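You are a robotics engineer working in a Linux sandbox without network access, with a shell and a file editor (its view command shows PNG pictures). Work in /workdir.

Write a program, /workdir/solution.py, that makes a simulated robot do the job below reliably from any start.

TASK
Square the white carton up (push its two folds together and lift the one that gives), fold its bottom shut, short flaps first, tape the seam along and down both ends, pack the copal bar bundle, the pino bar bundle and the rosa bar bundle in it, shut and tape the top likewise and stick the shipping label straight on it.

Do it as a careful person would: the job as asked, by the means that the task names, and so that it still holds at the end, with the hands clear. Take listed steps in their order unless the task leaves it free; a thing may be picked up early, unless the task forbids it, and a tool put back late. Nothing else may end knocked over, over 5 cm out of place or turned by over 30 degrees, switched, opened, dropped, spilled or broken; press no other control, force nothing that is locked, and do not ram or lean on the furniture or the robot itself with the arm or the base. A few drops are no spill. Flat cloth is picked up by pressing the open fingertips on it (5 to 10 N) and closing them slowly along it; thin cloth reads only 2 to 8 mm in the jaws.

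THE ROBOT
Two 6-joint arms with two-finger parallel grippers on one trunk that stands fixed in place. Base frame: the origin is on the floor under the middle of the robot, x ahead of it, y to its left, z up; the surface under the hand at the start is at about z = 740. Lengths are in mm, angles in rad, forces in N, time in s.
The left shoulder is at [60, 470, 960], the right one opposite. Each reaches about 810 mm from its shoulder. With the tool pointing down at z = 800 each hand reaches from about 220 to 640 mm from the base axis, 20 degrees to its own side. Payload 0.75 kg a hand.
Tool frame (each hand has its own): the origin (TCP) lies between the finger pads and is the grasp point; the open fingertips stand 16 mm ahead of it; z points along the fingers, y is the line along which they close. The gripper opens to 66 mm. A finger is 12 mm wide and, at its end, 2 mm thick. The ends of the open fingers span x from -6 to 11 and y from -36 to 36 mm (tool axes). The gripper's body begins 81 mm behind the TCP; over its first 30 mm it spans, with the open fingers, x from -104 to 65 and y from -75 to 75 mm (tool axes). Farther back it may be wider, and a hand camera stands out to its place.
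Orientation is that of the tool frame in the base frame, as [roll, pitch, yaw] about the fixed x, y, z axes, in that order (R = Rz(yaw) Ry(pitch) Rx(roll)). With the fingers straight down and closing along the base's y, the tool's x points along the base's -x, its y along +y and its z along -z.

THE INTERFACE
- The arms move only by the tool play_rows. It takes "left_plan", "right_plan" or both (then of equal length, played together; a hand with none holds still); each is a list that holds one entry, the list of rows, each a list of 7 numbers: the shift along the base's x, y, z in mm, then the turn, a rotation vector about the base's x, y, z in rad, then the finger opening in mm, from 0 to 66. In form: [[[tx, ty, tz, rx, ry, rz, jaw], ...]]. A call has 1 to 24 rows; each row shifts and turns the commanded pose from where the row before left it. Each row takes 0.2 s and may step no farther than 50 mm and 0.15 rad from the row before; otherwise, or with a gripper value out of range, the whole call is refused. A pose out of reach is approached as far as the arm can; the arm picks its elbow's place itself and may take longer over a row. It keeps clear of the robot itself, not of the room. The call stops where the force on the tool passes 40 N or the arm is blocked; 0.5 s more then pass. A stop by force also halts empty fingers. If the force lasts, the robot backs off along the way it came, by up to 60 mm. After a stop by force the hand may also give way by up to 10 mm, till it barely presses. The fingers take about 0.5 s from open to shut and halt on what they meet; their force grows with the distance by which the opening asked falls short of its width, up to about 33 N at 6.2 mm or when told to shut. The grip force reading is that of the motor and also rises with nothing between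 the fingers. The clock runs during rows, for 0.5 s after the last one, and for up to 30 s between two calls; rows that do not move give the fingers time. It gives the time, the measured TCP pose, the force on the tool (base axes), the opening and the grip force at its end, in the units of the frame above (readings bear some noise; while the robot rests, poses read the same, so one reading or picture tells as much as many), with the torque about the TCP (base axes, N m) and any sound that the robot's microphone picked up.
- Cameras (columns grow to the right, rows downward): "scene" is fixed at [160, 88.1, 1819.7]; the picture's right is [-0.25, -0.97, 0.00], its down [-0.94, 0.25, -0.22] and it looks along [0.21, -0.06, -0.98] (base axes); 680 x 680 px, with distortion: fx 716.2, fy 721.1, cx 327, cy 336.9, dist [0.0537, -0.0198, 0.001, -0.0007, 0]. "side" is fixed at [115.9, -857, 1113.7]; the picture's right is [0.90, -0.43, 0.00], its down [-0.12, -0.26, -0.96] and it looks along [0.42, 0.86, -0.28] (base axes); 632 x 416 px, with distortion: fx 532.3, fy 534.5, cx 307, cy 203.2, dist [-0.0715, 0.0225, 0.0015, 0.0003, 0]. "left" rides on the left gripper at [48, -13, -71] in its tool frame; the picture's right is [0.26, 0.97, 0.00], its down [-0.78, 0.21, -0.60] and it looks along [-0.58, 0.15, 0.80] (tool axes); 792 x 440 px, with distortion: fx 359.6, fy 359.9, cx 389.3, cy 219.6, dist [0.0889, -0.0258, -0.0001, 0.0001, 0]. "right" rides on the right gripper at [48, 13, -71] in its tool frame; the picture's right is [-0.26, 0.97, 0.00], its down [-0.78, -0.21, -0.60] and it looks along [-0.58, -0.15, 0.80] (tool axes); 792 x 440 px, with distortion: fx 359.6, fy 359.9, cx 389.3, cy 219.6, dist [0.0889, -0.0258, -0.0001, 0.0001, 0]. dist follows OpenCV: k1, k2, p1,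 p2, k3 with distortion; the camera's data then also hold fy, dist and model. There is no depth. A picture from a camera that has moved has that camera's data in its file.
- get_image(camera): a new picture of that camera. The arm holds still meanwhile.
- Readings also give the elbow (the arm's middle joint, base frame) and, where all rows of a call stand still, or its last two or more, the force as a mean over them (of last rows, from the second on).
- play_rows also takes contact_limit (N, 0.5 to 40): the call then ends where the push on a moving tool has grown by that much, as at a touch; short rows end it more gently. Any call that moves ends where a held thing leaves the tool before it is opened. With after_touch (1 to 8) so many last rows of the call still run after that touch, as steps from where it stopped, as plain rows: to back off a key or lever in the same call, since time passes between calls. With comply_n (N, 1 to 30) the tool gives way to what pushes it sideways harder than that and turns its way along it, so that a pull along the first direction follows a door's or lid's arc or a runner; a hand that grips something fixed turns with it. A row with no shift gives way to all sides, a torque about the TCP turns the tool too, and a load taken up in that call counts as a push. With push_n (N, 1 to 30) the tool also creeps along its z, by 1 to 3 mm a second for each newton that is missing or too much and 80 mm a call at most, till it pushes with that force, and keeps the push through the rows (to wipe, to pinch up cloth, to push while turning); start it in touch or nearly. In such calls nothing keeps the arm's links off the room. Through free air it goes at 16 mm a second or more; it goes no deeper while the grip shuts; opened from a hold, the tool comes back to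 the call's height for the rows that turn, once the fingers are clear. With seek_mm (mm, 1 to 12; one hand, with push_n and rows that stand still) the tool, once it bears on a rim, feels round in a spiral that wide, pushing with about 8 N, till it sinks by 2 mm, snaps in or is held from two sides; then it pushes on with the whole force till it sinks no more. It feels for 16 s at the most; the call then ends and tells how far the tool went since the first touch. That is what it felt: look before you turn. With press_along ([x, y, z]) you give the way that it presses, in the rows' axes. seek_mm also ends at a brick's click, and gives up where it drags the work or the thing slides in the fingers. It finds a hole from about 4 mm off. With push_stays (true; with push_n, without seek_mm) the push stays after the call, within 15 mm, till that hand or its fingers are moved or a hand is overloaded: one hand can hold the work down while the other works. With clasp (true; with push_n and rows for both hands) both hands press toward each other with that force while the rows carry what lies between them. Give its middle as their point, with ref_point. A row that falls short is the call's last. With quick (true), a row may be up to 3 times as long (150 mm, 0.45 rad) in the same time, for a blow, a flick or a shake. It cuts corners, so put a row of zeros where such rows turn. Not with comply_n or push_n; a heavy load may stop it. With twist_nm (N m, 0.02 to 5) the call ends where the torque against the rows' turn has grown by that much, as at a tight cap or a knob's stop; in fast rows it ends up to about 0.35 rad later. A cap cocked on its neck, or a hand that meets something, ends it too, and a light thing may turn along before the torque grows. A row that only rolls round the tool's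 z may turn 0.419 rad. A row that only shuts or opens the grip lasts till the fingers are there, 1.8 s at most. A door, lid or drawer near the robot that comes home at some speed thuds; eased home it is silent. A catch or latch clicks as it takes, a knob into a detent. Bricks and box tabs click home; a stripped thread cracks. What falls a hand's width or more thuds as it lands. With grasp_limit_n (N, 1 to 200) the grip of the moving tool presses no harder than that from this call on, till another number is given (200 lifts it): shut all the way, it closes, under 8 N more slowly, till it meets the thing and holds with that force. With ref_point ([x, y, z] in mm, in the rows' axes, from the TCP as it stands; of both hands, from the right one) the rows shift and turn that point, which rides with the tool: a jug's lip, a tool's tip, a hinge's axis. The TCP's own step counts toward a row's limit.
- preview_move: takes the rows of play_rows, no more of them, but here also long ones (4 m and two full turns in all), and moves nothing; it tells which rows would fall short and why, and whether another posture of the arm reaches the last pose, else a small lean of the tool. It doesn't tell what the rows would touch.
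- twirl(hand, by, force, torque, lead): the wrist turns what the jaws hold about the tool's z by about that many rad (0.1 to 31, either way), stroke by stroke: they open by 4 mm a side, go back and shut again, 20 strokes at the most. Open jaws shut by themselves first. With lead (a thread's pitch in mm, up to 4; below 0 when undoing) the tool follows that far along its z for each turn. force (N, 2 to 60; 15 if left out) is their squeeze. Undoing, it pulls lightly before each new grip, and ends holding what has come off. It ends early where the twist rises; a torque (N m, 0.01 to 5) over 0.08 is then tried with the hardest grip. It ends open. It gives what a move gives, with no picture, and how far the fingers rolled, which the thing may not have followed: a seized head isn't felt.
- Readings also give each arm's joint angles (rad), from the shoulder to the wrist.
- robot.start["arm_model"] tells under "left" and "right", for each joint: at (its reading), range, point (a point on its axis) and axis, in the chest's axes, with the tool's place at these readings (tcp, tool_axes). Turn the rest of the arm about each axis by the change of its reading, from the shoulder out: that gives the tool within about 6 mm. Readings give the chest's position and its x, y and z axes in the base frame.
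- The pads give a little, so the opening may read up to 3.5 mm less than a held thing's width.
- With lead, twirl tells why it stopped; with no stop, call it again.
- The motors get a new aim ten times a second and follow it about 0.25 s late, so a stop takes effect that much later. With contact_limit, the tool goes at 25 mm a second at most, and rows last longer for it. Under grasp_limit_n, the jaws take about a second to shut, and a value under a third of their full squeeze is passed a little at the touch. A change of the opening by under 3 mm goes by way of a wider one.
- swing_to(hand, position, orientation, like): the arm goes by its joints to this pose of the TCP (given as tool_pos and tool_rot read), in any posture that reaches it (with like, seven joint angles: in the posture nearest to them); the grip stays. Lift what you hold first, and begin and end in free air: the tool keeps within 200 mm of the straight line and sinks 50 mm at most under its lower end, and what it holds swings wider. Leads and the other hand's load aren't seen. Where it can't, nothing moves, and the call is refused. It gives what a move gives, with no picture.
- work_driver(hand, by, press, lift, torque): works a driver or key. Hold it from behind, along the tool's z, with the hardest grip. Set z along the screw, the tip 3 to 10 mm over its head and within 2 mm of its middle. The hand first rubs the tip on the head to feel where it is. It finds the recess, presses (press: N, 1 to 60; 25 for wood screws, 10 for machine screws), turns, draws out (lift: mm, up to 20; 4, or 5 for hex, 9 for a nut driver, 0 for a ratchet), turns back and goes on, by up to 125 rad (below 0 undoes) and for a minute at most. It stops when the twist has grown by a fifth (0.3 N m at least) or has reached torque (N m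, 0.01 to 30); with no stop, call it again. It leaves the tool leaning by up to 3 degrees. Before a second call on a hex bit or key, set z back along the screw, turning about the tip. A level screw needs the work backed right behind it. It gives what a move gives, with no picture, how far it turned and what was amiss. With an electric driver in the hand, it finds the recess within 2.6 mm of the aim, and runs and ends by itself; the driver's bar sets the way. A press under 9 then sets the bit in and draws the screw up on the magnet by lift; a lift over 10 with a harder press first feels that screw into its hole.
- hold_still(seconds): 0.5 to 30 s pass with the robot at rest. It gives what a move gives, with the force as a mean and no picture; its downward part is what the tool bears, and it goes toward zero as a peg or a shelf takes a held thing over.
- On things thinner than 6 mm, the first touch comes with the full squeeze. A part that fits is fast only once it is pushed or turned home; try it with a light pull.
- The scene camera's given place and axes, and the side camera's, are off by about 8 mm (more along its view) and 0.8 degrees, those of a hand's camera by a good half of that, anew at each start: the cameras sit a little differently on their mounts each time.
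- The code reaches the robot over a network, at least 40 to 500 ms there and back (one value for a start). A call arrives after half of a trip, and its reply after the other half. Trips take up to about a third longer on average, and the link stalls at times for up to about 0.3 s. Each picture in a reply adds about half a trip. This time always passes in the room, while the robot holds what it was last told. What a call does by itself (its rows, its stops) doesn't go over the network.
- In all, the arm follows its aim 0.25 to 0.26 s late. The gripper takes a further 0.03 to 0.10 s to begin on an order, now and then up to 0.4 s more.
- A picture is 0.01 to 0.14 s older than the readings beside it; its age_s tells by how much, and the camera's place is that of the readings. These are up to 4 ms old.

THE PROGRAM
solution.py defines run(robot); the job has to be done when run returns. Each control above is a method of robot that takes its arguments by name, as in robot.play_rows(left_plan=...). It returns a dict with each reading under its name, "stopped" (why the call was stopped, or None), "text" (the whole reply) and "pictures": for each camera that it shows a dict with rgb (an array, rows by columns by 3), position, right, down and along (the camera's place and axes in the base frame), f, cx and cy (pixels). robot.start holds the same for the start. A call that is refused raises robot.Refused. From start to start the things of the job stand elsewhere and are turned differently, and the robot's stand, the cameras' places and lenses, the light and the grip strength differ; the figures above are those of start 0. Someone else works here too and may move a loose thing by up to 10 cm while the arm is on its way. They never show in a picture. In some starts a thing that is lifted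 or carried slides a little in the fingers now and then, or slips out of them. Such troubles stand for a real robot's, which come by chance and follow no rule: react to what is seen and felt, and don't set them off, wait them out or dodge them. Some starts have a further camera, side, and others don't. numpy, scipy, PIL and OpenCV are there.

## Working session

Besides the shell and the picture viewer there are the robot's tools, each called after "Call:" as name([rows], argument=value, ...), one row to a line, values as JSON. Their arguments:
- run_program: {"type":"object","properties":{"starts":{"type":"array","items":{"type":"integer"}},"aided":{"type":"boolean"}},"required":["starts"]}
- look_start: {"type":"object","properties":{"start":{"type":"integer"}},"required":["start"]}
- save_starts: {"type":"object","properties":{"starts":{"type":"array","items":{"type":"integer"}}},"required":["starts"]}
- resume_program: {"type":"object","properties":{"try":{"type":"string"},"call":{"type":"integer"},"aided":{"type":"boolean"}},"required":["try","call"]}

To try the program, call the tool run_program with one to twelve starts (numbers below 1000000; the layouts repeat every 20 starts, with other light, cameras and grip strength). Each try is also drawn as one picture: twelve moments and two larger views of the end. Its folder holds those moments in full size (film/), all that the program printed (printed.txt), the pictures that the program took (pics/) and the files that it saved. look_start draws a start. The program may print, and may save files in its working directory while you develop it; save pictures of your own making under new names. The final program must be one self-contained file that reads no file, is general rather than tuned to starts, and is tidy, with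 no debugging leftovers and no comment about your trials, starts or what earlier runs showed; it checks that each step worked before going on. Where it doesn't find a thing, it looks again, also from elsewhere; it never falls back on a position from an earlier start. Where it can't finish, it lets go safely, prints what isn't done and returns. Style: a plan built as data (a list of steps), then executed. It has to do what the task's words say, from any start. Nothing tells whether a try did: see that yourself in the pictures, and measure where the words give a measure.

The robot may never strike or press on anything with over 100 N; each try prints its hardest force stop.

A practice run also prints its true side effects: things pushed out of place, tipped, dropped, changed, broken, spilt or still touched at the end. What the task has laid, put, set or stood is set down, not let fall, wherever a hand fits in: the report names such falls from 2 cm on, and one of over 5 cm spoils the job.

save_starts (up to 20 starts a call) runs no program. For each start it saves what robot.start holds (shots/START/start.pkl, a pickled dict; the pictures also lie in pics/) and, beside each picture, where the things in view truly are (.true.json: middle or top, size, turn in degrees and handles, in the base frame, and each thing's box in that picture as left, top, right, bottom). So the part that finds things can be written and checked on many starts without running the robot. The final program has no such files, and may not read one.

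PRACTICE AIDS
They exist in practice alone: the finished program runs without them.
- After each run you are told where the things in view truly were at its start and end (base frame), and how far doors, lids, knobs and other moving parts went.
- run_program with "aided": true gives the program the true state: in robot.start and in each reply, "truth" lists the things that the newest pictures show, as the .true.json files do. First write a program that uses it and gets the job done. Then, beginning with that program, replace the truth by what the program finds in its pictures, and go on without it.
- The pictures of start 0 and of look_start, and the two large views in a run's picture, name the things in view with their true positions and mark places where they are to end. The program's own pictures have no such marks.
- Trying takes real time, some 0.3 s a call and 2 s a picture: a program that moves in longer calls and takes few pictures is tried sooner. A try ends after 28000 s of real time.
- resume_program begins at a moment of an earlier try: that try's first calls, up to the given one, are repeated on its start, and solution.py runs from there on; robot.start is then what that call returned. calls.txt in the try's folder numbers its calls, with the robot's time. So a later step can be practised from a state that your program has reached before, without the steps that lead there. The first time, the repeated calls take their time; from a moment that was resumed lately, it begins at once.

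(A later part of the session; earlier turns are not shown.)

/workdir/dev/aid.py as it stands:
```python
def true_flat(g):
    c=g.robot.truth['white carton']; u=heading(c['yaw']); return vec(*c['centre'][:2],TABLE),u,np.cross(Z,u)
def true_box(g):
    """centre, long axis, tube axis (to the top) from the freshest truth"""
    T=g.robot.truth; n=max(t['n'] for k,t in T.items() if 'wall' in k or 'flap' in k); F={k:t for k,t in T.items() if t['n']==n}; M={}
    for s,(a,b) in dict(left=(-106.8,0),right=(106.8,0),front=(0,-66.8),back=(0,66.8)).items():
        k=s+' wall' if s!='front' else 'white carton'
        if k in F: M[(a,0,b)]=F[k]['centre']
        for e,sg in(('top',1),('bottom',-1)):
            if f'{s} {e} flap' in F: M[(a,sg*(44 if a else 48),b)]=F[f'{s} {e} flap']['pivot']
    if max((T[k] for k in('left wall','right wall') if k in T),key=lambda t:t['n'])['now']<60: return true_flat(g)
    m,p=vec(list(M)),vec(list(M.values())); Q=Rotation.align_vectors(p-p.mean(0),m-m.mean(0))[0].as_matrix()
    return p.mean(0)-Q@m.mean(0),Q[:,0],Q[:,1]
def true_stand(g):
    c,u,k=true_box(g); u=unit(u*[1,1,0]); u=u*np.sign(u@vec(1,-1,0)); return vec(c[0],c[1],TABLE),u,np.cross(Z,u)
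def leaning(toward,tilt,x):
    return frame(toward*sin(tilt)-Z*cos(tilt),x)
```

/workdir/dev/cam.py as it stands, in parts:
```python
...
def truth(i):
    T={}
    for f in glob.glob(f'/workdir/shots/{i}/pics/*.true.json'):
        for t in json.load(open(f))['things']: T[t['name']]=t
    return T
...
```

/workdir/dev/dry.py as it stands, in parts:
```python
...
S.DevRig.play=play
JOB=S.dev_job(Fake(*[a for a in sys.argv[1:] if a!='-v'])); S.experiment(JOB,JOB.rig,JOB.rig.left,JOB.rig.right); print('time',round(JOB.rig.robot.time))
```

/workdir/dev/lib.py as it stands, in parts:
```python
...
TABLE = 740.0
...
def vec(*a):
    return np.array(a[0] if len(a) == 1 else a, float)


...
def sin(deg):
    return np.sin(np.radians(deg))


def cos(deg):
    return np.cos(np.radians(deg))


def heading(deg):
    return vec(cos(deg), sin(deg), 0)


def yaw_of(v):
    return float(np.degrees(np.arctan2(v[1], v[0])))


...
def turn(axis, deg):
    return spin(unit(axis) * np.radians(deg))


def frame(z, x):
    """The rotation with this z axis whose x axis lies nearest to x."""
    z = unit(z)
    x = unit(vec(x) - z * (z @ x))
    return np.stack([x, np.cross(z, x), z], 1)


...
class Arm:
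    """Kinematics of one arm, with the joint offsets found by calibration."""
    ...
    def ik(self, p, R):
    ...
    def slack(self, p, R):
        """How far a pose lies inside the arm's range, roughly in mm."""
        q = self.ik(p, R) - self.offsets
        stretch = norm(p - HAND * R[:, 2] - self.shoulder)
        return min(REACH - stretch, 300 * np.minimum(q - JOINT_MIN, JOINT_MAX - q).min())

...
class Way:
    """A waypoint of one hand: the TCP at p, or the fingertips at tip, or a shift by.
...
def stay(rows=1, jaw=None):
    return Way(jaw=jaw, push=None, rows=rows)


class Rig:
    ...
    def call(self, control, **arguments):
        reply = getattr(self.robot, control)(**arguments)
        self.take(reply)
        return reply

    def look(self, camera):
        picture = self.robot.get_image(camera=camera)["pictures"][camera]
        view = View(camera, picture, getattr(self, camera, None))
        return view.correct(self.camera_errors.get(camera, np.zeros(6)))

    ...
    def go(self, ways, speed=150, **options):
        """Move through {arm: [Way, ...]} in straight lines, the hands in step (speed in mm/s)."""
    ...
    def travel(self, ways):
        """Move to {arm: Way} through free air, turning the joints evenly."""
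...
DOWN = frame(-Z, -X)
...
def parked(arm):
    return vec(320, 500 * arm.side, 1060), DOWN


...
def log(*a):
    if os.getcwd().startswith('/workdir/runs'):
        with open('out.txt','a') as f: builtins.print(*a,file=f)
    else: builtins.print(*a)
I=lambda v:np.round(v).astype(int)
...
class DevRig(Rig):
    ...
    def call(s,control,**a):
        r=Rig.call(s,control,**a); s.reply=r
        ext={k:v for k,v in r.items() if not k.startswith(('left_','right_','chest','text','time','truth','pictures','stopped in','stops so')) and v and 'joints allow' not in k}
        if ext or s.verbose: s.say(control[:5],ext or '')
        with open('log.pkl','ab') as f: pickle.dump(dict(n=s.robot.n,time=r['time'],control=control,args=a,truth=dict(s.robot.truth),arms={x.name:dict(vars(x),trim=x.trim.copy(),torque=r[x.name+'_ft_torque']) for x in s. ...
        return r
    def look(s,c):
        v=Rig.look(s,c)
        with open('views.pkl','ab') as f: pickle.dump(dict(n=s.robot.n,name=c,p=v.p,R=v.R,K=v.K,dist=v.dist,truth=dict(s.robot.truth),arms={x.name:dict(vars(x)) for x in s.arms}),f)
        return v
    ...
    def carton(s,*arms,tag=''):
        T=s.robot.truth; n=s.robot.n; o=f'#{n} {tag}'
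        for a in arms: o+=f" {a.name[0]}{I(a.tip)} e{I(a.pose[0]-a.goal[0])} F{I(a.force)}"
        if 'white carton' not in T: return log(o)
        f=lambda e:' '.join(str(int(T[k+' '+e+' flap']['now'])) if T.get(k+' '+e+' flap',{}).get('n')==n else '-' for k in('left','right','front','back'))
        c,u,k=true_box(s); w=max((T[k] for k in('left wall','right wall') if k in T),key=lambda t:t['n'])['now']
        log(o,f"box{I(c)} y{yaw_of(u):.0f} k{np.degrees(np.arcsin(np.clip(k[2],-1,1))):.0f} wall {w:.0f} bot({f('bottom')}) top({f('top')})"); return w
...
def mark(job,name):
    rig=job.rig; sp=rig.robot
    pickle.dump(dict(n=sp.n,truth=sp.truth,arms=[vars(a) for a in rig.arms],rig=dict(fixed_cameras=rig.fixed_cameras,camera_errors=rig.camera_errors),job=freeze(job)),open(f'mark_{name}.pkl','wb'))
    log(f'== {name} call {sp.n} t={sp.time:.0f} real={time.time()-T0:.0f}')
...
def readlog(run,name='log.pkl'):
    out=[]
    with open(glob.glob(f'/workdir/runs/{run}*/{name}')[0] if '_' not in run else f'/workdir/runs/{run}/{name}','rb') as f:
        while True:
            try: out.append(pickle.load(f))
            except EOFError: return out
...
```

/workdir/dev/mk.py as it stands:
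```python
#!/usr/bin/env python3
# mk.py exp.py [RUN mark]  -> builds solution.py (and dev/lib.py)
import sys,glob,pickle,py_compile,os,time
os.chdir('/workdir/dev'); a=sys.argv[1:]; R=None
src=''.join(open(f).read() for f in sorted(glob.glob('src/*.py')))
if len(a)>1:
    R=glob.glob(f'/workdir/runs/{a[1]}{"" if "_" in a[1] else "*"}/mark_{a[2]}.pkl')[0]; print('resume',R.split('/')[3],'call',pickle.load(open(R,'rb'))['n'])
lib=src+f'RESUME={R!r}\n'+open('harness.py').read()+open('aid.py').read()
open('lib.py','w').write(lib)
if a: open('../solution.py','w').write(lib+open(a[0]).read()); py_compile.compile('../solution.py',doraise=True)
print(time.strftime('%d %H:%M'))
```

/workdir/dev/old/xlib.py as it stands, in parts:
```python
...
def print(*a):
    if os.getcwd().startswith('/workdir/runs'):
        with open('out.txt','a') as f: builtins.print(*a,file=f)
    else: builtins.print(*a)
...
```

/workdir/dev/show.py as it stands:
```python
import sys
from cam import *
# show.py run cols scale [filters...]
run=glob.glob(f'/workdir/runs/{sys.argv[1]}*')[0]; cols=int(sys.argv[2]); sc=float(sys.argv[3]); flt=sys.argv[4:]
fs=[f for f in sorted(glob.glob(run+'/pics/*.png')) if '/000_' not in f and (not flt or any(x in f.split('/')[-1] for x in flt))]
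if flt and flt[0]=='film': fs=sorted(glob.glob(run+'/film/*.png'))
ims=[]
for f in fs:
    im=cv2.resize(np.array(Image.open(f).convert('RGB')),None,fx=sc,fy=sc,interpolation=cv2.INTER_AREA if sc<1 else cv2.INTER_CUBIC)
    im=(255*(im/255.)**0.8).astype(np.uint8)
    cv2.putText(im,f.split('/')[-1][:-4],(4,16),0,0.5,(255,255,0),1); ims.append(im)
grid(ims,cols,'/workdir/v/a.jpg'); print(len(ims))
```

View /workdir/v/a.jpg

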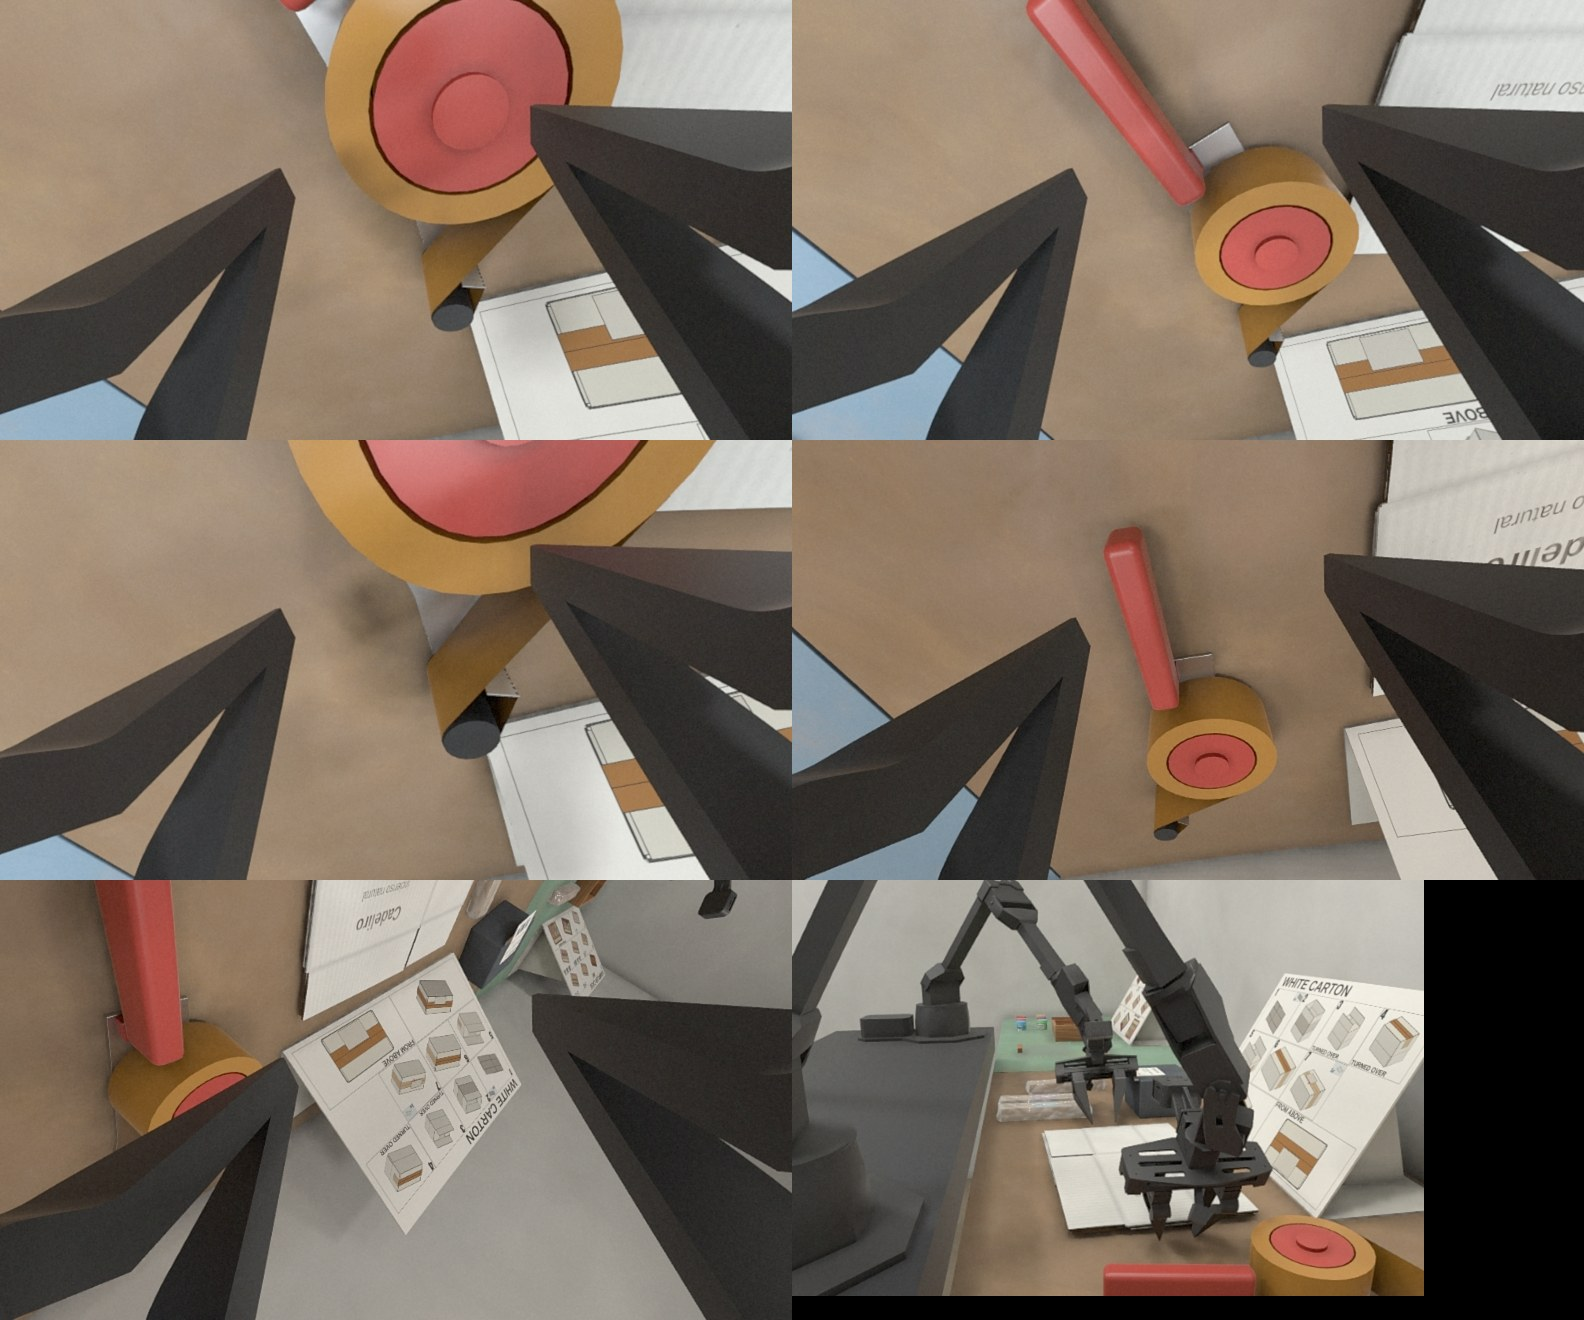

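```bash
cd /workdir/dev
cat >> aid.py <<'E'
def x_roll(g,c1,y1):
    R=g.right; o,u,v=true_flat(g); y0=yaw_of(u); phi=35
    def at(t,back=0,lift=0,**k):
        a=90*t; u=heading(y0+(y1-180-y0)*t); B=turn(u,-a)@frame(Z,u); c=o+(c1-o)*t+Z*(68.6*cos(a)+113*sin(a)+lift)
        Q=B@frame(vec(0,sin(phi),-cos(phi)),-Y); return Way(tip=c+B@vec(106.8,-86,-4)-back*Q[:,2],R=Q,**k)
    w=at(0,75,jaw=36)
    g.travel({g.left:Way(*parked(g.left)),R:Way(tip=w.tip+Z*70,R=w.R,jaw=36)})
    g.go({R:[w,at(0),stay(),stay(3,jaw=0)]},speed=90)
    g.go({R:[at(t,lift=1+4*t) for t in np.arange(1,11)/10]+[stay()]},speed=150); g.carton(R)
    g.go({R:[stay(3,jaw=30),at(1,60,15),Way(by=Z*50)]}); g.carton()
def x_short(g,H):
    L,R=g.arms; o,u,n=true_stand(g)
    Q={L:leaning(u,24,n),R:leaning(-u,14,-n)}; D={L:-u,R:u}
    def F(a,th,r,f=0,up=0):
        d=D[a]; m=d*cos(th)+Z*sin(th)
        return Way(tip=o+d*106.8+Z*(H-4+up)+r*(Z*cos(th)-d*sin(th))+4*m-Q[a][:,0]*4,R=Q[a],jaw=0,push=-m*f)
    g.travel({a:F(a,-18,50,0,70) for a in g.arms})
    g.go({a:[F(a,-18,50)] for a in g.arms})
    g.go({a:[F(a,t,48,min(4,t/10)) for t in(0,20,40,60,75,90)] for a in g.arms},speed=70); g.carton(L,R)
    g.go({a:[F(a,t,45,5) for t in(105,120,138)]+[stay()] for a in g.arms},speed=70); g.carton(L,R)
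    g.call('hold_still',seconds=10)
    g.go({a:[F(a,115,45,2),F(a,90,45),F(a,90,45,0,110)] for a in g.arms}); g.carton()
def x_long(g,H,s=-20):
    L,R=g.arms; o,u,n=true_stand(g); h=heading(yaw_of(u)-35)
    def FL(th,roll,f=0,up=0):
        Q=turn(h,-roll)@leaning(h,35,-Z); m=n*cos(th)+Z*sin(th)
        return Way(tip=o+u*s+n*66.8+Z*(H+up)+44*(Z*cos(th)-n*sin(th))+6*m-Q[:,1]*28,R=Q,jaw=54,push=-m*f)
    def FR(th,f=0,up=0):
        m=-n*cos(th)+Z*sin(th)
        return Way(tip=o+u*s-n*66.8+Z*(H+up)+44*(Z*cos(th)+n*sin(th))+6*m,R=leaning(n,40,Z),jaw=0,push=-m*f)
    g.travel({L:FL(-18,22,0,70),R:FR(-18,0,70)})
    g.go({L:[FL(-18,22)],R:[FR(-18)]})
    for ts in((0,20,40),(60,75,90,90)):
        g.go({L:[FL(t,22,min(7,t/6)) for t in ts],R:[FR(t,min(7,t/6)) for t in ts]},speed=60); g.carton(L,R)
    g.go({L:[FL(90,5,7),FL(90,0,16),stay()]},speed=80); g.carton(L,R)
    g.go({R:[Way(by=Z*20-n*20),Way(by=Z*70-n*70)]}); g.carton(L)
E
cat > e30.py <<'E'
def experiment(job,g,L,R):
    x_roll(g,vec(370,-150,TABLE),-30); g.look('scene'); mark(job,'stand')
    x_short(g,161); g.look('scene'); mark(job,'short')
    x_long(g,161); g.look('scene'); g.look('left'); g.look('side'); mark(job,'long')
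E
cat >> dry.py <<'E'
E
python3 - <<'E'
import re
s=open('/workdir/dev/dry.py').read()
s=s.replace("JOB=S.dev_job","if os.environ.get('ST'):\n    x,y,a=map(float,os.environ['ST'].split(',')); S.true_stand=lambda g:(S.vec(x,y,740),S.heading(a),S.heading(a+90))\nJOB=S.dev_job")
open('/workdir/dev/dry.py','w').write(s)
E
./mk.py e30.py 026 square; ST=370,-150,-30 python3 dry.py 4
```

```text
resume 026_start4 call 112
22 23:53
SLACK -28 right [ 273.  -104.5  953.2] [1.04, -0.09, 2.37, 3.09, 0.1, 0.05] g.go({R:[at(t,lift=1+4*t) for t in np.arange(1,11)/10]+[stay()]},speed=150); g.carton(R)
SLACK -37 right [ 248.4 -147.1 1047.6] [1.04, -0.44, 2.33, 0.02, 0.29, 3.12] g.go({R:[stay(3,jaw=30),at(1,60,15),Way(by=Z*50)]}); g.carton()
== stand call 117 t=15 real=0
SLACK -3 right [ 257.6 -143.7 1049.1] [1.02, -0.41, 2.28, 0.03, 0.34, 3.0] g.travel({a:F(a,-18,50,0,70) for a in g.arms})
SLACK 2 left [ 309.1 -119.5  927.9] [1.26, 0.95, 0.55, -0.28, 1.34, -0.82] g.go({a:[F(a,t,48,min(4,t/10)) for t in(0,20,40,60,75,90)] for a in g.arms},speed=70); g.c
SLACK -30 left [ 308.8 -119.3 1025.6] [1.26, 0.92, 0.3, -0.28, 1.6, -0.89] g.go({a:[F(a,115,45,2),F(a,90,45),F(a,90,45,0,110)] for a in g.arms}); g.carton()
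== short call 125 t=42 real=0
SLACK -11 left [ 305.1  -99.2 1025.9] [1.24, 0.9, 0.3, -0.24, 1.61, -0.87] g.travel({L:FL(-18,22,0,70),R:FR(-18,0,70)})
== long call 135 t=58 real=0
time 58
```

```bash
cd /workdir/dev; cat >> aid.py <<'E'
def x_place(g,H,o2,y2):
    R=g.right; o,u,v=true_stand(g)
    grip=lambda o,u,h:dict(tip=o-np.cross(Z,u)*66.8+Z*(H+h),R=frame(-Z,-u))
    g.travel({R:Way(**grip(o,u,125),jaw=40)})
    g.go({R:[Way(**grip(o,u,-10)),stay(4,jaw=0)]},speed=120); g.carton(R); u2=heading(y2)
    g.go({R:[Way(by=Z*8),Way(**grip(o2,u2,-2)),Way(**grip(o2,u2,-10),rows=3),stay(3,jaw=30)]},speed=100); g.carton(R)
    g.go({R:[Way(by=Z*110)]})
E
sed -i 's/Q={L:leaning(u,24,n)/Q={L:leaning(u,27,n)/; s/return Way(tip=o+d\*106.8+Z\*(H-4+up)+r\*(Z\*cos(th)-d\*sin(th))+4\*m-Q\[a\]\[:,0\]\*4,R=Q\[a\]/return Way(tip=o+d*106.8+Z*(H-4+up)+d*up*.4+r*(Z*cos(th)-d*sin(th))+4*m-Q[a][:,0]*4,R=Q[a]/' aid.py
cat > e30.py <<'E'
def experiment(job,g,L,R):
    x_roll(g,vec(370,-140,TABLE),10); g.look('scene'); mark(job,'stand')
    x_place(g,161,vec(365,-135,TABLE),-30); g.look('scene'); mark(job,'placed')
    x_short(g,161); g.look('scene'); mark(job,'short')
    x_long(g,161); g.look('scene'); g.look('left'); g.look('side'); mark(job,'long')
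E
./mk.py e30.py 026 square; ST=365,-135,-30 python3 dry.py 4
```

```text
resume 026_start4 call 112
22 23:53
== stand call 117 t=15 real=0
== placed call 122 t=25 real=0
SLACK -2 right [ 503.8 -210.5 1028.8] [0.45, 0.79, 0.47, 0.22, 2.01, -0.51] g.travel({a:F(a,-18,50,0,70) for a in g.arms})
== short call 129 t=48 real=0
== long call 139 t=65 real=0
time 65
```

Call:
resume_program(try="026_start4", call=112, aided=true)

```text
start 4: the program ran to its end; ended at 254 s after 22 calls; force stops 1, the hardest at 40 N; side effects: order carton back bottom is still touched; order carton front bottom is still touched; picture: runs/030_start4/film.png
truly, at the start (base frame, mm): white carton middle [377.0, -93.0, 742.0], turned -88.0 degrees; copal bar bundle middle [352.0, 61.0, 753.0], turned -81.0 degrees; white carton inside top [335.0, -95.0, 808.0], turned -88.0 degrees; pino bar bundle middle [299.0, 151.0, 753.0], turned -110.0 degrees; rosa bar bundle middle [296.0, 290.0, 753.0], turned 119.0 degrees; shipping label middle [471.0, 183.0, 815.0], turned -72.0 degrees; label feeder middle [507.0, 195.0, 777.0], turned -72.0 degrees; white carton left bottom flap middle [298.0, -56.0, 748.0], turned to 0.0 degrees (shut 90.0, open 0.0); white carton front bottom flap middle [296.0, -96.0, 742.0], turned to 0.0 degrees (shut 90.0, open 0.0); white carton left wall middle [376.0, -53.0, 748.0], turned to 2.0 degrees (shut 90.0, open 0.0); white carton left top flap middle [453.0, -50.0, 748.0], turned to 0.0 degrees (shut 90.0, open 0.0); white carton back bottom flap middle [302.0, -226.0, 750.0], turned to 0.0 degrees (shut 90.0, open 0.0); white carton front top flap middle [459.0, -90.0, 742.0], turned to 0.0 degrees (shut 90.0, open 0.0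); white carton back wall middle [383.0, -223.0, 750.0], turned to 178.0 degrees (shut 90.0, open 0.0); white carton right bottom flap middle [307.0, -266.0, 744.0], turned to -0.0 degrees (shut 90.0, open 0.0); white carton right wall middle [384.0, -263.0, 744.0], turned to 2.0 degrees (shut 90.0, open 0.0)
truly, at the end (base frame, mm): white carton middle [429.0, -80.0, 854.0], turned 135.0 degrees; copal bar bundle middle [352.0, 61.0, 753.0], turned -81.0 degrees; white carton inside top [382.0, -128.0, 896.0], turned 135.0 degrees; pino bar bundle middle [299.0, 151.0, 753.0], turned -110.0 degrees; rosa bar bundle middle [296.0, 290.0, 753.0], turned 119.0 degrees; shipping label middle [471.0, 183.0, 815.0], turned -72.0 degrees; white carton back bottom flap middle [343.0, -169.0, 934.0], turned to 18.5 degrees (shut 90.0, open 0.0); white carton front bottom flap middle [425.0, -84.0, 935.0], turned to 9.3 degrees (shut 90.0, open 0.0); white carton right bottom flap middle [330.0, -76.0, 905.0], turned to 78.0 degrees (shut 90.0, open 0.0); white carton back wall middle [336.0, -176.0, 854.0], turned to 89.4 degrees (shut 90.0, open 0.0); white carton left bottom flap middle [434.0, -180.0, 902.0], turned to 83.5 degrees (shut 90.0, open 0.0); white carton right wall middle [306.0, -53.0, 854.0], turned to 90.6 degrees (shut 90.0, open 0.0); white carton left wall middle [458.0, -203.0, 854.0], turned to 90.6 degrees (shut 90.0, open 0.0); white carton back top flap middle [336.0, -176.0, 773.0], turned to 1.3 degrees (shut 90.0, open 0.0); white carton front top flap middle [426.0, -82.0, 773.0], turned to 5.3 degrees (shut 90.0, open 0.0); white carton right top flap middle [306.0, -53.0, 776.0], turned to -0.0 degrees (shut 90.0, open 0.0)
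truly, parts that move: white carton left bottom flap turns from 90 (shut) to 0 (open) degrees: 0 at the start, 0 to 139.4 on the way, 83.5 at the end; white carton front bottom flap turns from 90 (shut) to 0 (open) degrees: 0 at the start, 0 to 17.2 on the way, 9.3 at the end; white carton left wall turns from 90 (shut) to 0 (open) degrees: 2 at the start, 2 to 91.6 on the way, 90.6 at the end; white carton left top flap turns from 90 (shut) to 0 (open) degrees: 0 at the start, 0 to 0 on the way, 0 at the end; white carton back bottom flap turns from 90 (shut) to 0 (open) degrees: 0 at the start, -0.9 to 18.7 on the way, 18.5 at the end; white carton front top flap turns from 90 (shut) to 0 (open) degrees: 0 at the start, 0 to 9.8 on the way, 5.3 at the end; white carton back wall turns from 90 (shut) to 0 (open) degrees: 178 at the start, 88.4 to 178 on the way, 89.4 at the end; white carton right bottom flap turns from 90 (shut) to 0 (open) degrees: -0 at the start, -0.8 to 129 on the way, 78 at the end
```

```bash
cd /workdir/dev; ./o 030; python3 show.py 030 3 0.7
```

```text
23:56
--- 030_start4
#115 r[266 -152 952] e[1 2 8] F[2 0 8] box[363 -136 854] y-169 k-90 wall 88 bot(0 0 0 0) top(- 0 9 0)
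#116 box[364 -137 854] y-169 k-90 wall 89 bot(0 0 0 0) top(- 0 1 0)
== stand call 117 t=204 real=42
#119 r[375 -201 890] e[-1 1 -1] F[1 0 11] box[363 -132 854] y-169 k-90 wall 89 bot(0 0 0 0) top(0 0 - 0)
#120 r[331 -193 890] e[0 0 -1] F[1 0 1] box[365 -140 854] y149 k-90 wall 88 bot(0 0 0 0) top(0 0 - 0)
== placed call 122 t=217 real=65
#125 l[311 -115 905] e[-1 -1 4] F[-2 0 4] r[418 -166 905] e[1 0 4] F[3 1 5] box[356 -138 854] y150 k-90 wall 88 bot(84 83 0 0) top(0 0 1 -)
#126 l[303 -107 871] e[3 -1 4] F[5 -8 3] r[430 -173 867] e[0 2 1] F[-5 -1 2] box[357 -137 854] y149 k-90 wall 88 bot(136 129 0 0) top(0 0 1 -)
#128 box[357 -137 854] y150 k-90 wall 88 bot(83 77 0 0) top(0 0 - -)
== short call 129 t=241 real=106
#133 l[364 -87 954] e[25 13 5] F[3 24 7] r[318 -167 942] e[1 -3 4] F[-13 -22 10] box[368 -132 854] y143 k-90 wall 90 bot(83 77 17 15) top(- 0 1 0)
#134 254s | l [392 -81 949] e[63 37 31] r[0 -3 5] F[2 2 1] w54 | r [331 -154 941] e[3 -8 33] r[2 -2 -1] F[-3 -2 3] w0 {'stopped': 'stopped in row 5 (right hand): the force on the tool passed its limit at 40 N (the readin
EXC Trouble('a move was cut short (stopped in row 5 (right hand): the force on the tool passed its limit at 40 N (the readings are from after the stop); the commanded pose is now the measured one)') ["experiment:x_long(g
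#134 254s FAIL | l [392 -81 949] e[0 0 0] r[0 0 0] F[2 2 1] w54 | r [331 -154 941] e[0 0 0] r[0 0 0] F[-3 -2 3] w0
#134 box[382 -128 854] y136 k-90 wall 91 bot(83 78 9 18) top(- 0 5 1)
3
```

```bash
cd /workdir/dev; python3 - <<'E'
s=open('aid.py').read()
a=s.index('def x_short'); b=s.index('def x_long')
s=s[:a]+'''def x_short(g,H):
    L,R=g.arms; o,u,n=true_stand(g)
    Q={L:leaning(u,25,Z),R:leaning(-u,5,-n)}; D={L:-u,R:u}
    def F(a,th,r,f=0,up=0):
        d=D[a]; m=d*cos(th)+Z*sin(th)
        return Way(tip=o+d*106.8+Z*(H-4+up)+d*up*.4*(a is L)+r*(Z*cos(th)-d*sin(th))+(2*m+Q[a][:,0]*6*np.clip((th-60)/20,-1,1) if a is L else 4*m),R=Q[a],jaw=0,push=-m*f)
    g.travel({a:F(a,-18,50,0,70) for a in g.arms})
    g.go({a:[F(a,-18,50)] for a in g.arms})
    g.go({a:[F(a,t,48,min(4,t/10)) for t in(0,20,40,60,75,90)] for a in g.arms},speed=70); g.carton(L,R)
    g.go({a:[F(a,t,42,5) for t in(105,120,138)]+[stay()] for a in g.arms},speed=70); g.carton(L,R)
    g.go({a:[F(a,t,42,5) for t in(155,)]+[stay()] for a in g.arms},speed=40); g.carton(L,R)
    g.call('hold_still',seconds=10); g.look('side')
    g.go({a:[F(a,115,45,2),F(a,90,45),F(a,90,45,0,110)] for a in g.arms}); g.carton()
'''+s[b:]
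open('aid.py','w').write(s)
E
cat > e31.py <<'E'
def experiment(job,g,L,R):
    x_short(g,161); g.look('scene'); mark(job,'short')
    x_long(g,161); g.look('scene'); g.look('left'); g.look('side'); mark(job,'long')
E
./mk.py e31.py 030 placed; ST=365,-140,-31 python3 dry.py 4
```

```text
resume 030_start4 call 122
22 23:56
== short call 132 t=31 real=0
== long call 142 t=47 real=0
time 47
```

Call:
resume_program(try="030_start4", call=122, aided=true)

```text
start 4: the program ran to its end; ended at 267 s after 20 calls; force stops 0; side effects: order carton back bottom is still touched; order carton front bottom is still touched; picture: runs/031_start4/film.png
truly, at the start (base frame, mm): white carton middle [377.0, -93.0, 742.0], turned -88.0 degrees; copal bar bundle middle [352.0, 61.0, 753.0], turned -81.0 degrees; white carton inside top [335.0, -95.0, 808.0], turned -88.0 degrees; pino bar bundle middle [299.0, 151.0, 753.0], turned -110.0 degrees; rosa bar bundle middle [296.0, 290.0, 753.0], turned 119.0 degrees; shipping label middle [471.0, 183.0, 815.0], turned -72.0 degrees; label feeder middle [507.0, 195.0, 777.0], turned -72.0 degrees; white carton left bottom flap middle [298.0, -56.0, 748.0], turned to 0.0 degrees (shut 90.0, open 0.0); white carton front bottom flap middle [296.0, -96.0, 742.0], turned to 0.0 degrees (shut 90.0, open 0.0); white carton left wall middle [376.0, -53.0, 748.0], turned to 2.0 degrees (shut 90.0, open 0.0); white carton left top flap middle [453.0, -50.0, 748.0], turned to 0.0 degrees (shut 90.0, open 0.0); white carton back bottom flap middle [302.0, -226.0, 750.0], turned to 0.0 degrees (shut 90.0, open 0.0); white carton front top flap middle [459.0, -90.0, 742.0], turned to 0.0 degrees (shut 90.0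, open 0.0); white carton back wall middle [383.0, -223.0, 750.0], turned to 178.0 degrees (shut 90.0, open 0.0); white carton right bottom flap middle [307.0, -266.0, 744.0], turned to -0.0 degrees (shut 90.0, open 0.0); white carton right wall middle [384.0, -263.0, 744.0], turned to 2.0 degrees (shut 90.0, open 0.0)
truly, at the end (base frame, mm): white carton middle [405.0, -83.0, 854.0], turned 143.0 degrees; copal bar bundle middle [352.0, 61.0, 753.0], turned -81.0 degrees; white carton inside top [365.0, -137.0, 896.0], turned 143.0 degrees; pino bar bundle middle [299.0, 151.0, 753.0], turned -110.0 degrees; rosa bar bundle middle [296.0, 290.0, 753.0], turned 119.0 degrees; shipping label middle [471.0, 183.0, 815.0], turned -72.0 degrees; white carton right bottom flap middle [305.0, -93.0, 898.0], turned to 89.8 degrees (shut 90.0, open 0.0); white carton front bottom flap middle [385.0, -110.0, 902.0], turned to 89.7 degrees (shut 90.0, open 0.0); white carton back bottom flap middle [344.0, -163.0, 902.0], turned to 90.2 degrees (shut 90.0, open 0.0); white carton right wall middle [279.0, -73.0, 854.0], turned to 89.5 degrees (shut 90.0, open 0.0); white carton back wall middle [324.0, -190.0, 854.0], turned to 90.5 degrees (shut 90.0, open 0.0); white carton left bottom flap middle [424.0, -180.0, 897.0], turned to 91.6 degrees (shut 90.0, open 0.0); white carton right top flap middle [279.0, -73.0, 776.0], turned to -0.0 degrees (shut 90.0, open 0.0); white carton front top flap middle [405.0, -82.0, 773.0], turned to -1.7 degrees (shut 90.0, open 0.0); white carton left wall middle [450.0, -200.0, 854.0], turned to 89.5 degrees (shut 90.0, open 0.0); white carton back top flap middle [325.0, -189.0, 773.0], turned to 2.5 degrees (shut 90.0, open 0.0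)
truly, parts that move: white carton left bottom flap turns from 90 (shut) to 0 (open) degrees: 0 at the start, 0 to 151.8 on the way, 91.6 at the end; white carton front bottom flap turns from 90 (shut) to 0 (open) degrees: 0 at the start, 0 to 89.7 on the way, 89.7 at the end; white carton left wall turns from 90 (shut) to 0 (open) degrees: 2 at the start, 2 to 91.6 on the way, 89.5 at the end; white carton left top flap turns from 90 (shut) to 0 (open) degrees: 0 at the start, 0 to 0 on the way, 0 at the end; white carton back bottom flap turns from 90 (shut) to 0 (open) degrees: 0 at the start, -1.7 to 90.2 on the way, 90.2 at the end; white carton front top flap turns from 90 (shut) to 0 (open) degrees: 0 at the start, -1.7 to 9.8 on the way, -1.7 at the end; white carton back wall turns from 90 (shut) to 0 (open) degrees: 178 at the start, 88.4 to 178 on the way, 90.5 at the end; white carton right bottom flap turns from 90 (shut) to 0 (open) degrees: -0 at the start, -0.8 to 134.6 on the way, 89.8 at the end
```

```bash
cd /workdir/dev; ./o 031; python3 show.py 031 3 0.7
```

```text
23:59
--- 031_start4
#126 l[314 -113 900] e[-5 0 -1] F[-3 3 3] r[419 -171 903] e[3 -1 2] F[4 0 4] box[359 -139 854] y150 k-90 wall 87 bot(86 89 0 0) top(0 0 - 0)
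#127 l[307 -106 883] e[3 -2 13] F[4 -6 7] r[429 -177 870] e[-1 2 1] F[-1 2 4] box[359 -138 854] y149 k-90 wall 88 bot(132 117 0 -1) top(0 0 - 0)
#128 l[299 -101 876] e[4 -2 14] F[5 -9 5] r[440 -182 861] e[1 2 0] F[-6 0 2] box[360 -138 854] y149 k-90 wall 88 bot(150 134 0 -1) top(0 0 0 -)
#131 box[363 -136 854] y149 k-90 wall 88 bot(91 80 0 -1) top(0 0 - 0)
== short call 132 t=250 real=84
#136 l[358 -92 953] e[14 8 4] F[0 18 5] r[324 -165 939] e[0 -2 1] F[-6 -15 7] box[367 -134 854] y144 k-90 wall 90 bot(91 82 24 25) top(- 0 0 0)
#137 l[345 -113 924] e[11 4 6] F[2 3 8] r[337 -146 910] e[3 0 2] F[3 -3 9] box[366 -137 854] y143 k-90 wall 89 bot(91 89 81 83) top(- 0 -1 1)
#138 l[339 -115 908] e[7 3 1] F[4 -4 10] r[335 -146 906] e[1 0 -1] F[2 -1 3] box[365 -136 854] y143 k-90 wall 90 bot(91 89 89 90) top(- 0 -1 2)
#139 l[339 -115 908] e[7 3 1] F[6 -4 11] box[365 -137 854] y143 k-90 wall 90 bot(91 89 89 90) top(- 0 -1 2)
== long call 142 t=266 real=110
6
```

View /workdir/v/a.jpg

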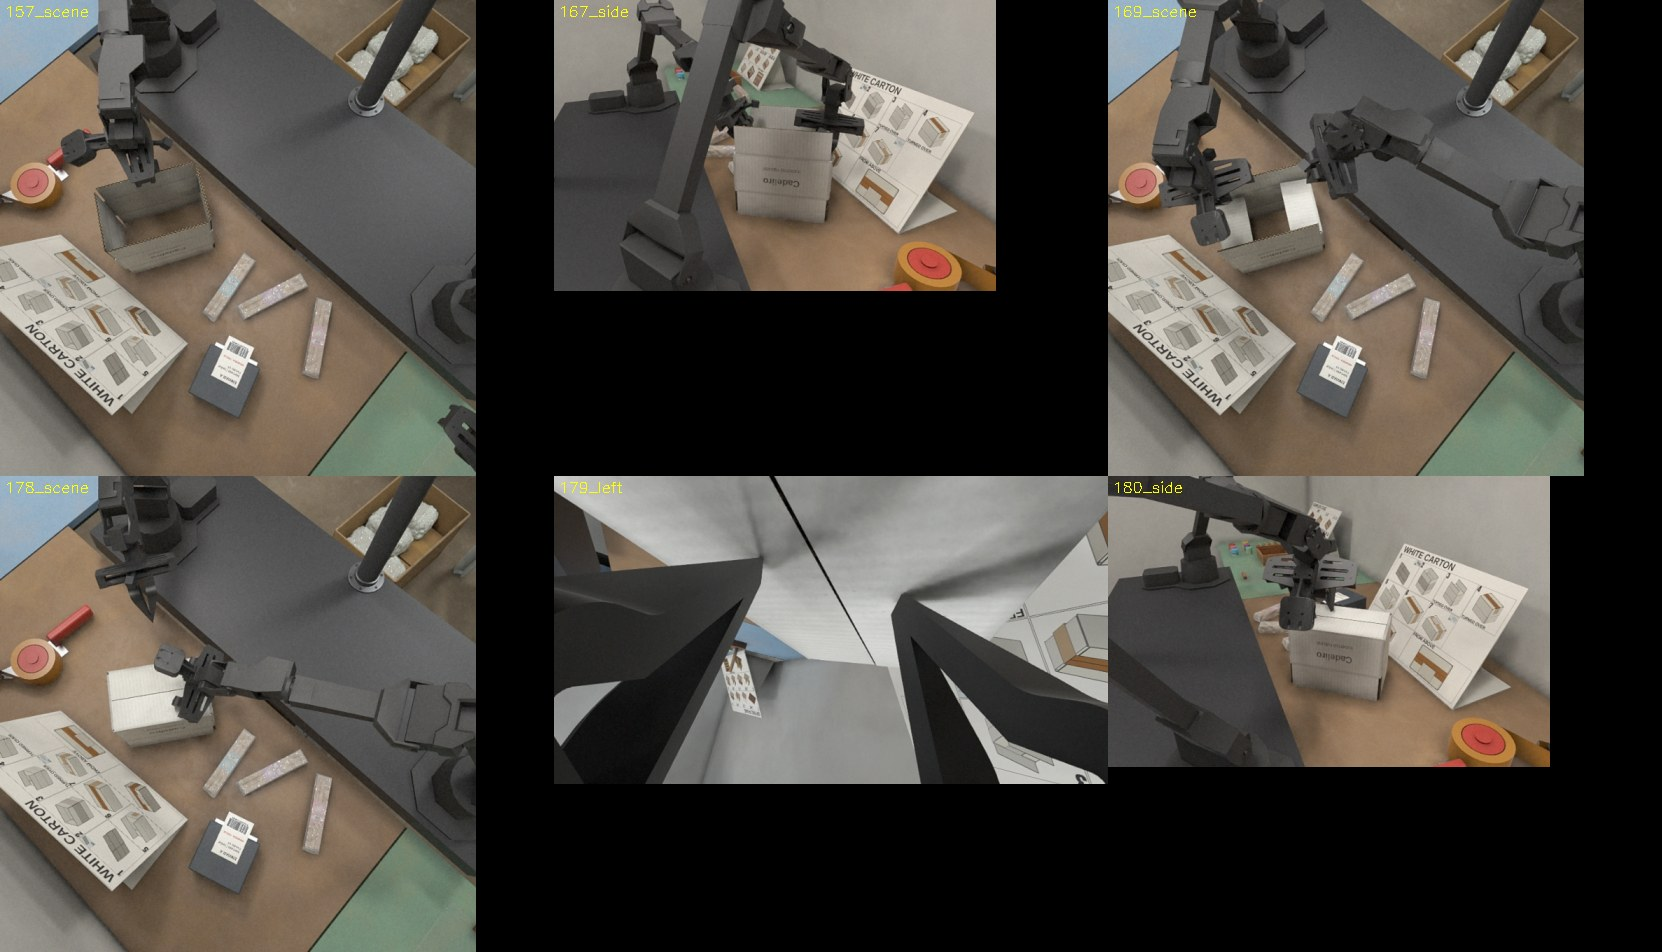

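```bash
cd /workdir/dev
cat >> aid.py <<'E'
ROLLER=vec(231,-21.5,0)
GRIP_P,GRIP_R=vec(40,0,-3),leaning(X,30,-Z)
def gun_way(P,T,lean,**k):
    G=frame(np.cross(Z,T),-Z*cos(lean)-T*sin(lean)); return Way(P+G@(GRIP_P-ROLLER),G@GRIP_R,**k)
def gun_say(g,tag=''):
    R=g.right; t=g.robot.truth.get('red tape gun'); p,Q=R.pose; G=Q@GRIP_R.T; o=p-G@GRIP_P
    log(tag,'gun',[I((vec(x)-o)@G) for x in(t['handles'][0],t['centre'])] if t['n']==g.robot.n else 'unseen','w',R.width)
def x_gun(g,job):
    R=g.right; g.travel({R:Way(vec(380,-470,1000),DOWN,50)}); g.look('right'); t=g.robot.truth['red tape gun']; G=frame(Z,heading(t['yaw'])); p=vec(t['handles'][0])+G@GRIP_P; Q=G@GRIP_R
    job.gun=p,Q
    g.go({R:[Way(p+Z*90,Q),Way(p+Z*15),Way(p,rows=3),stay()]}); gun_say(g)
    g.go({R:[stay(5,jaw=0)]}); gun_say(g); R.carried=3.5,GRIP_R.T@(vec(105,15,0)-GRIP_P)
    g.go({R:[Way(by=Z*30,rows=4),Way(by=Z*130)]}); gun_say(g)
E
cat > e32.py <<'E'
def experiment(job,g,L,R):
    x_gun(g,job); o,u,n=true_stand(g); T=-u
    W=lambda s,h,lean,**k:gun_way(o+T*s+Z*(163+h),T,lean,**k)
    g.go({R:[W(-170,20,5)]}); gun_say(g)
    g.go({R:[W(-140,-55,0),stay()]}); gun_say(g); g.carton(L,R)
    for c in('right','side','left','scene'): g.look(c)
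    mark(job,'gun')
    if os.getcwd()=='/tmp/dry':
        for a in((-120,-55,0),(-120,12,10),(0,12,25),(120,12,45),(120,-55,50),(120,-55,10)):
            w=W(*a); log(a,I(R.slack(w.p,w.R)),R.ik(w.p,w.R))
E
./mk.py e32.py 031 long; cat > /tmp/gun.json <<'E'
E
python3 - <<'E'
import sys; sys.path.insert(0,'/workdir/dev')
from lib import *
print(readlog('031')[-1]['truth'].get('red tape gun'))
E
ST=365,-137,-37 python3 dry.py 4
```

```text
resume 031_start4 call 142
22 23:59
{'name': 'red tape gun', 'centre': [466.0, -473.0, 769.0], 'size': [307.0, 125.0, 58.0], 'yaw': -3.0, 'tilt': 0, 'foot_top_z': [740.0, 798.0], 'handles': [[371.0, -484.0, 769.0]], 'n': 90}
SLACK -40 right [ 410.9 -486.1  766. ] [-0.04, 0.34, 2.48, -3.12, 0.2, 3.13] g.go({R:[Way(p+Z*90,Q),Way(p+Z*15),Way(p,rows=3),stay()]}); gun_say(g)
 gun unseen w 50
SLACK -40 right [ 410.9 -486.1  766. ] [-0.04, 0.34, 2.48, -3.12, 0.2, 3.13] g.go({R:[stay(5,jaw=0)]}); gun_say(g); R.carried=3.5,GRIP_R.T@(vec(105,15,0)-GRIP_P)
 gun unseen w 0
SLACK -39 right [ 410.9 -486.1  773.5] [-0.04, 0.31, 2.48, -3.11, 0.17, 3.12] g.go({R:[Way(by=Z*30,rows=4),Way(by=Z*130)]}); gun_say(g)
 gun unseen w 0
 gun unseen w 0
 gun unseen w 0
== gun call 153 t=19 real=0
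(-120, -55, 0) 134 [0.3 0.  2.  1.2 0.5 1.6]
(-120, 12, 10) 110 [ 0.5 -0.1  1.9  0.7  0.4  2.1]
(0, 12, 25) 115 [ 1.1 -0.2  2.  -1.   0.5 -2.4]
(120, 12, 45) 173 [ 1.7  0.2  1.8 -1.4  1.1 -2.2]
(120, -55, 50) 188 [ 1.7  0.3  1.9 -1.5  1.1 -2. ]
(120, -55, 10) 101 [ 1.3 -0.1  2.1 -1.3  0.4 -1.9]
time 19
```

```bash
cd /workdir/dev; cat > /tmp/t.py <<'E'
import sys; sys.path.insert(0,'/workdir/dev')
from lib import *
L,R=Arm('left',1),Arm('right',-1)
K=vec((-140,-55,0),(-120,12,0),(0,12,15),(120,12,42),(120,-55,45),(120,-55,15))
K=np.concatenate([np.linspace(a,b,5) for a,b in zip(K,K[1:])])
def score(o,yaw,H):
    T=-heading(yaw); ws=[gun_way(o+T*s+Z*(H+h),T,l) for s,h,l in K]; q=vec([R.ik(w.p,w.R) for w in ws])
    if np.abs(np.diff(q,axis=0)).max()>2.5: return -99
    return min(min(R.slack(w.p,w.R) for w in ws),999)
def left(o,yaw,H):
    u=heading(yaw); n=heading(yaw+90); 
    def sl(t,Q): return L.slack(t-16*Q[:,2],Q)
    return sl(o+n*55+Z*(H+5),leaning(heading(yaw-65),50,-Z)), sl(o-u*55+Z*(H+5),leaning(u,22,n))
for H in(163,100):
  print('H',H)
  for y in(-50,-100,-150,-200,-250):
    for x in(320,380,440):
        print(x,y,' '.join('%4d'%score(vec(x,y,740),a,H) for a in range(20,-111,-10)),' | ',' '.join('%4d'%left(vec(x,y,740),a,H)[0] for a in range(20,-111,-20)) if H>120 else '')
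print(list(range(20,-111,-10)))
E
python3 /tmp/t.py
```

```text
H 163
320 -50   -1  -99  -99  -99  -99  -99  -99  -99  -25  -70 -112 -149 -181 -208  |    67  -10  113  125   53  -20  -86
380 -50  -47  -39  -99  -99  -99  -99  -99  -99  -24  -73 -118 -159 -195 -226  |    37   23  145   81    7  -65 -129
440 -50  -96  -64  -99  -99  -99  -99  -99  -99  -29  -81 -129 -173 -212 -247  |    20   58  100   33  -40 -112 -174
320 -100   22  -99  -99  -99  -99  -99  -99  -99    6  -22  -64 -101 -134 -162  |    84   -6  105   90   19  -55 -123
380 -100  -25    2  -99  -99  -99  -99  -99  -99  -99  -25  -70 -111 -148 -180  |    61   24  110   48  -24  -97 -163
440 -100  -75  -44  -99  -99  -99  -99  -99  -99  -99  -34  -82 -127 -167 -202  |    50   60   68    3  -69 -142 -207
320 -150   37  -99  -99  -99  -99  -99  -99  -99  -99   24  -16  -54  -87 -115  |   105   18  106   53  -17  -91 -161
380 -150   -6   22  -99  -99  -99  -99  -99  -99  -99    6  -23  -65 -102 -135  |    89   42   72   14  -57 -132 -199
440 -150  -57  -28   -4  -99  -99  -99  -99  -99  -99   -7  -36  -81 -122 -158  |    77   72   33  -28 -101 -175 -241
320 -200   25  -99  -99  -99  -99  -99  -99  -99  -99   -3   30   -6  -40  -69  |    74   52   65   13  -55 -129 -200
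380 -200    9   36  -99  -99  -99  -99  -99  -99  -99  -99   23  -18  -56  -90  |    56   62   33  -22  -93 -168 -237
440 -200  -43  -16   12  -99  -99  -99  -99  -99  -99  -99    9  -35  -77 -115  |    33   32   -2  -62 -135 -209 -277
320 -250  -50  -99  -99  -99  -99  -99  -99  -99  -99  -99   44   39    5  -24  |    26   42   22  -26  -94 -169 -240
380 -250   20   30  -99  -99  -99  -99  -99  -99  -99  -99  -99   27  -11  -46  |    10   18   -7  -61 -131 -205 -276
440 -250  -33   -8   19  -99  -99  -99  -99  -99  -99  -99  -99    8  -34  -73  |   -11   -9  -41  -99 -170 -245 -314
H 100
320 -50   15  -99  -99  -99  -99  -99  -99  -99  -16  -57 -100 -139 -172 -200  |  
380 -50  -29  -40  -99  -99  -99  -99  -99  -99  -16  -59 -106 -149 -186 -218  |  
440 -50  -80  -46  -99  -99  -99  -99  -99  -99  -23  -67 -117 -163 -204 -239  |  
320 -100   29  -99  -99  -99  -99  -99  -99  -99    6  -16  -51  -89 -123 -152  |  
380 -100   -5  -10  -99  -99  -99  -99  -99  -99  -99  -17  -57 -100 -138 -171  |  
440 -100  -59  -26  -99  -99  -99  -99  -99  -99  -99  -18  -69 -115 -157 -193  |  
320 -150  -11  -99  -99  -99  -99  -99  -99  -99  -99   41   -1  -40  -75 -104  |  
380 -150   14   30  -99  -99  -99  -99  -99  -99  -99    6  -16  -51  -90 -124  |  
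440 -150  -40   -9  -21  -99  -99  -99  -99  -99  -99  -18  -20  -68 -110 -148  |  
320 -200  -33  -99  -99  -99  -99  -99  -99  -99  -99  -18   48    8  -26  -56  |  
380 -200   10   -7  -99  -99  -99  -99  -99  -99  -99  -99   36   -3  -43  -78  |  
440 -200  -25    3   35  -99  -99  -99  -99  -99  -99  -99   13  -21  -64 -104  |  
320 -250  -16  -99  -99  -99  -99  -99  -99  -99  -99  -99  -11   57   21  -17  |  
380 -250   21  -23  -99  -99  -99  -99  -99  -99  -99  -99  -99   44    3  -32  |  
440 -250  -14   12   10  -99  -99  -99  -99  -99  -99  -99  -99   25  -19  -60  |  
[20, 10, 0, -10, -20, -30, -40, -50, -60, -70, -80, -90, -100, -110]
```

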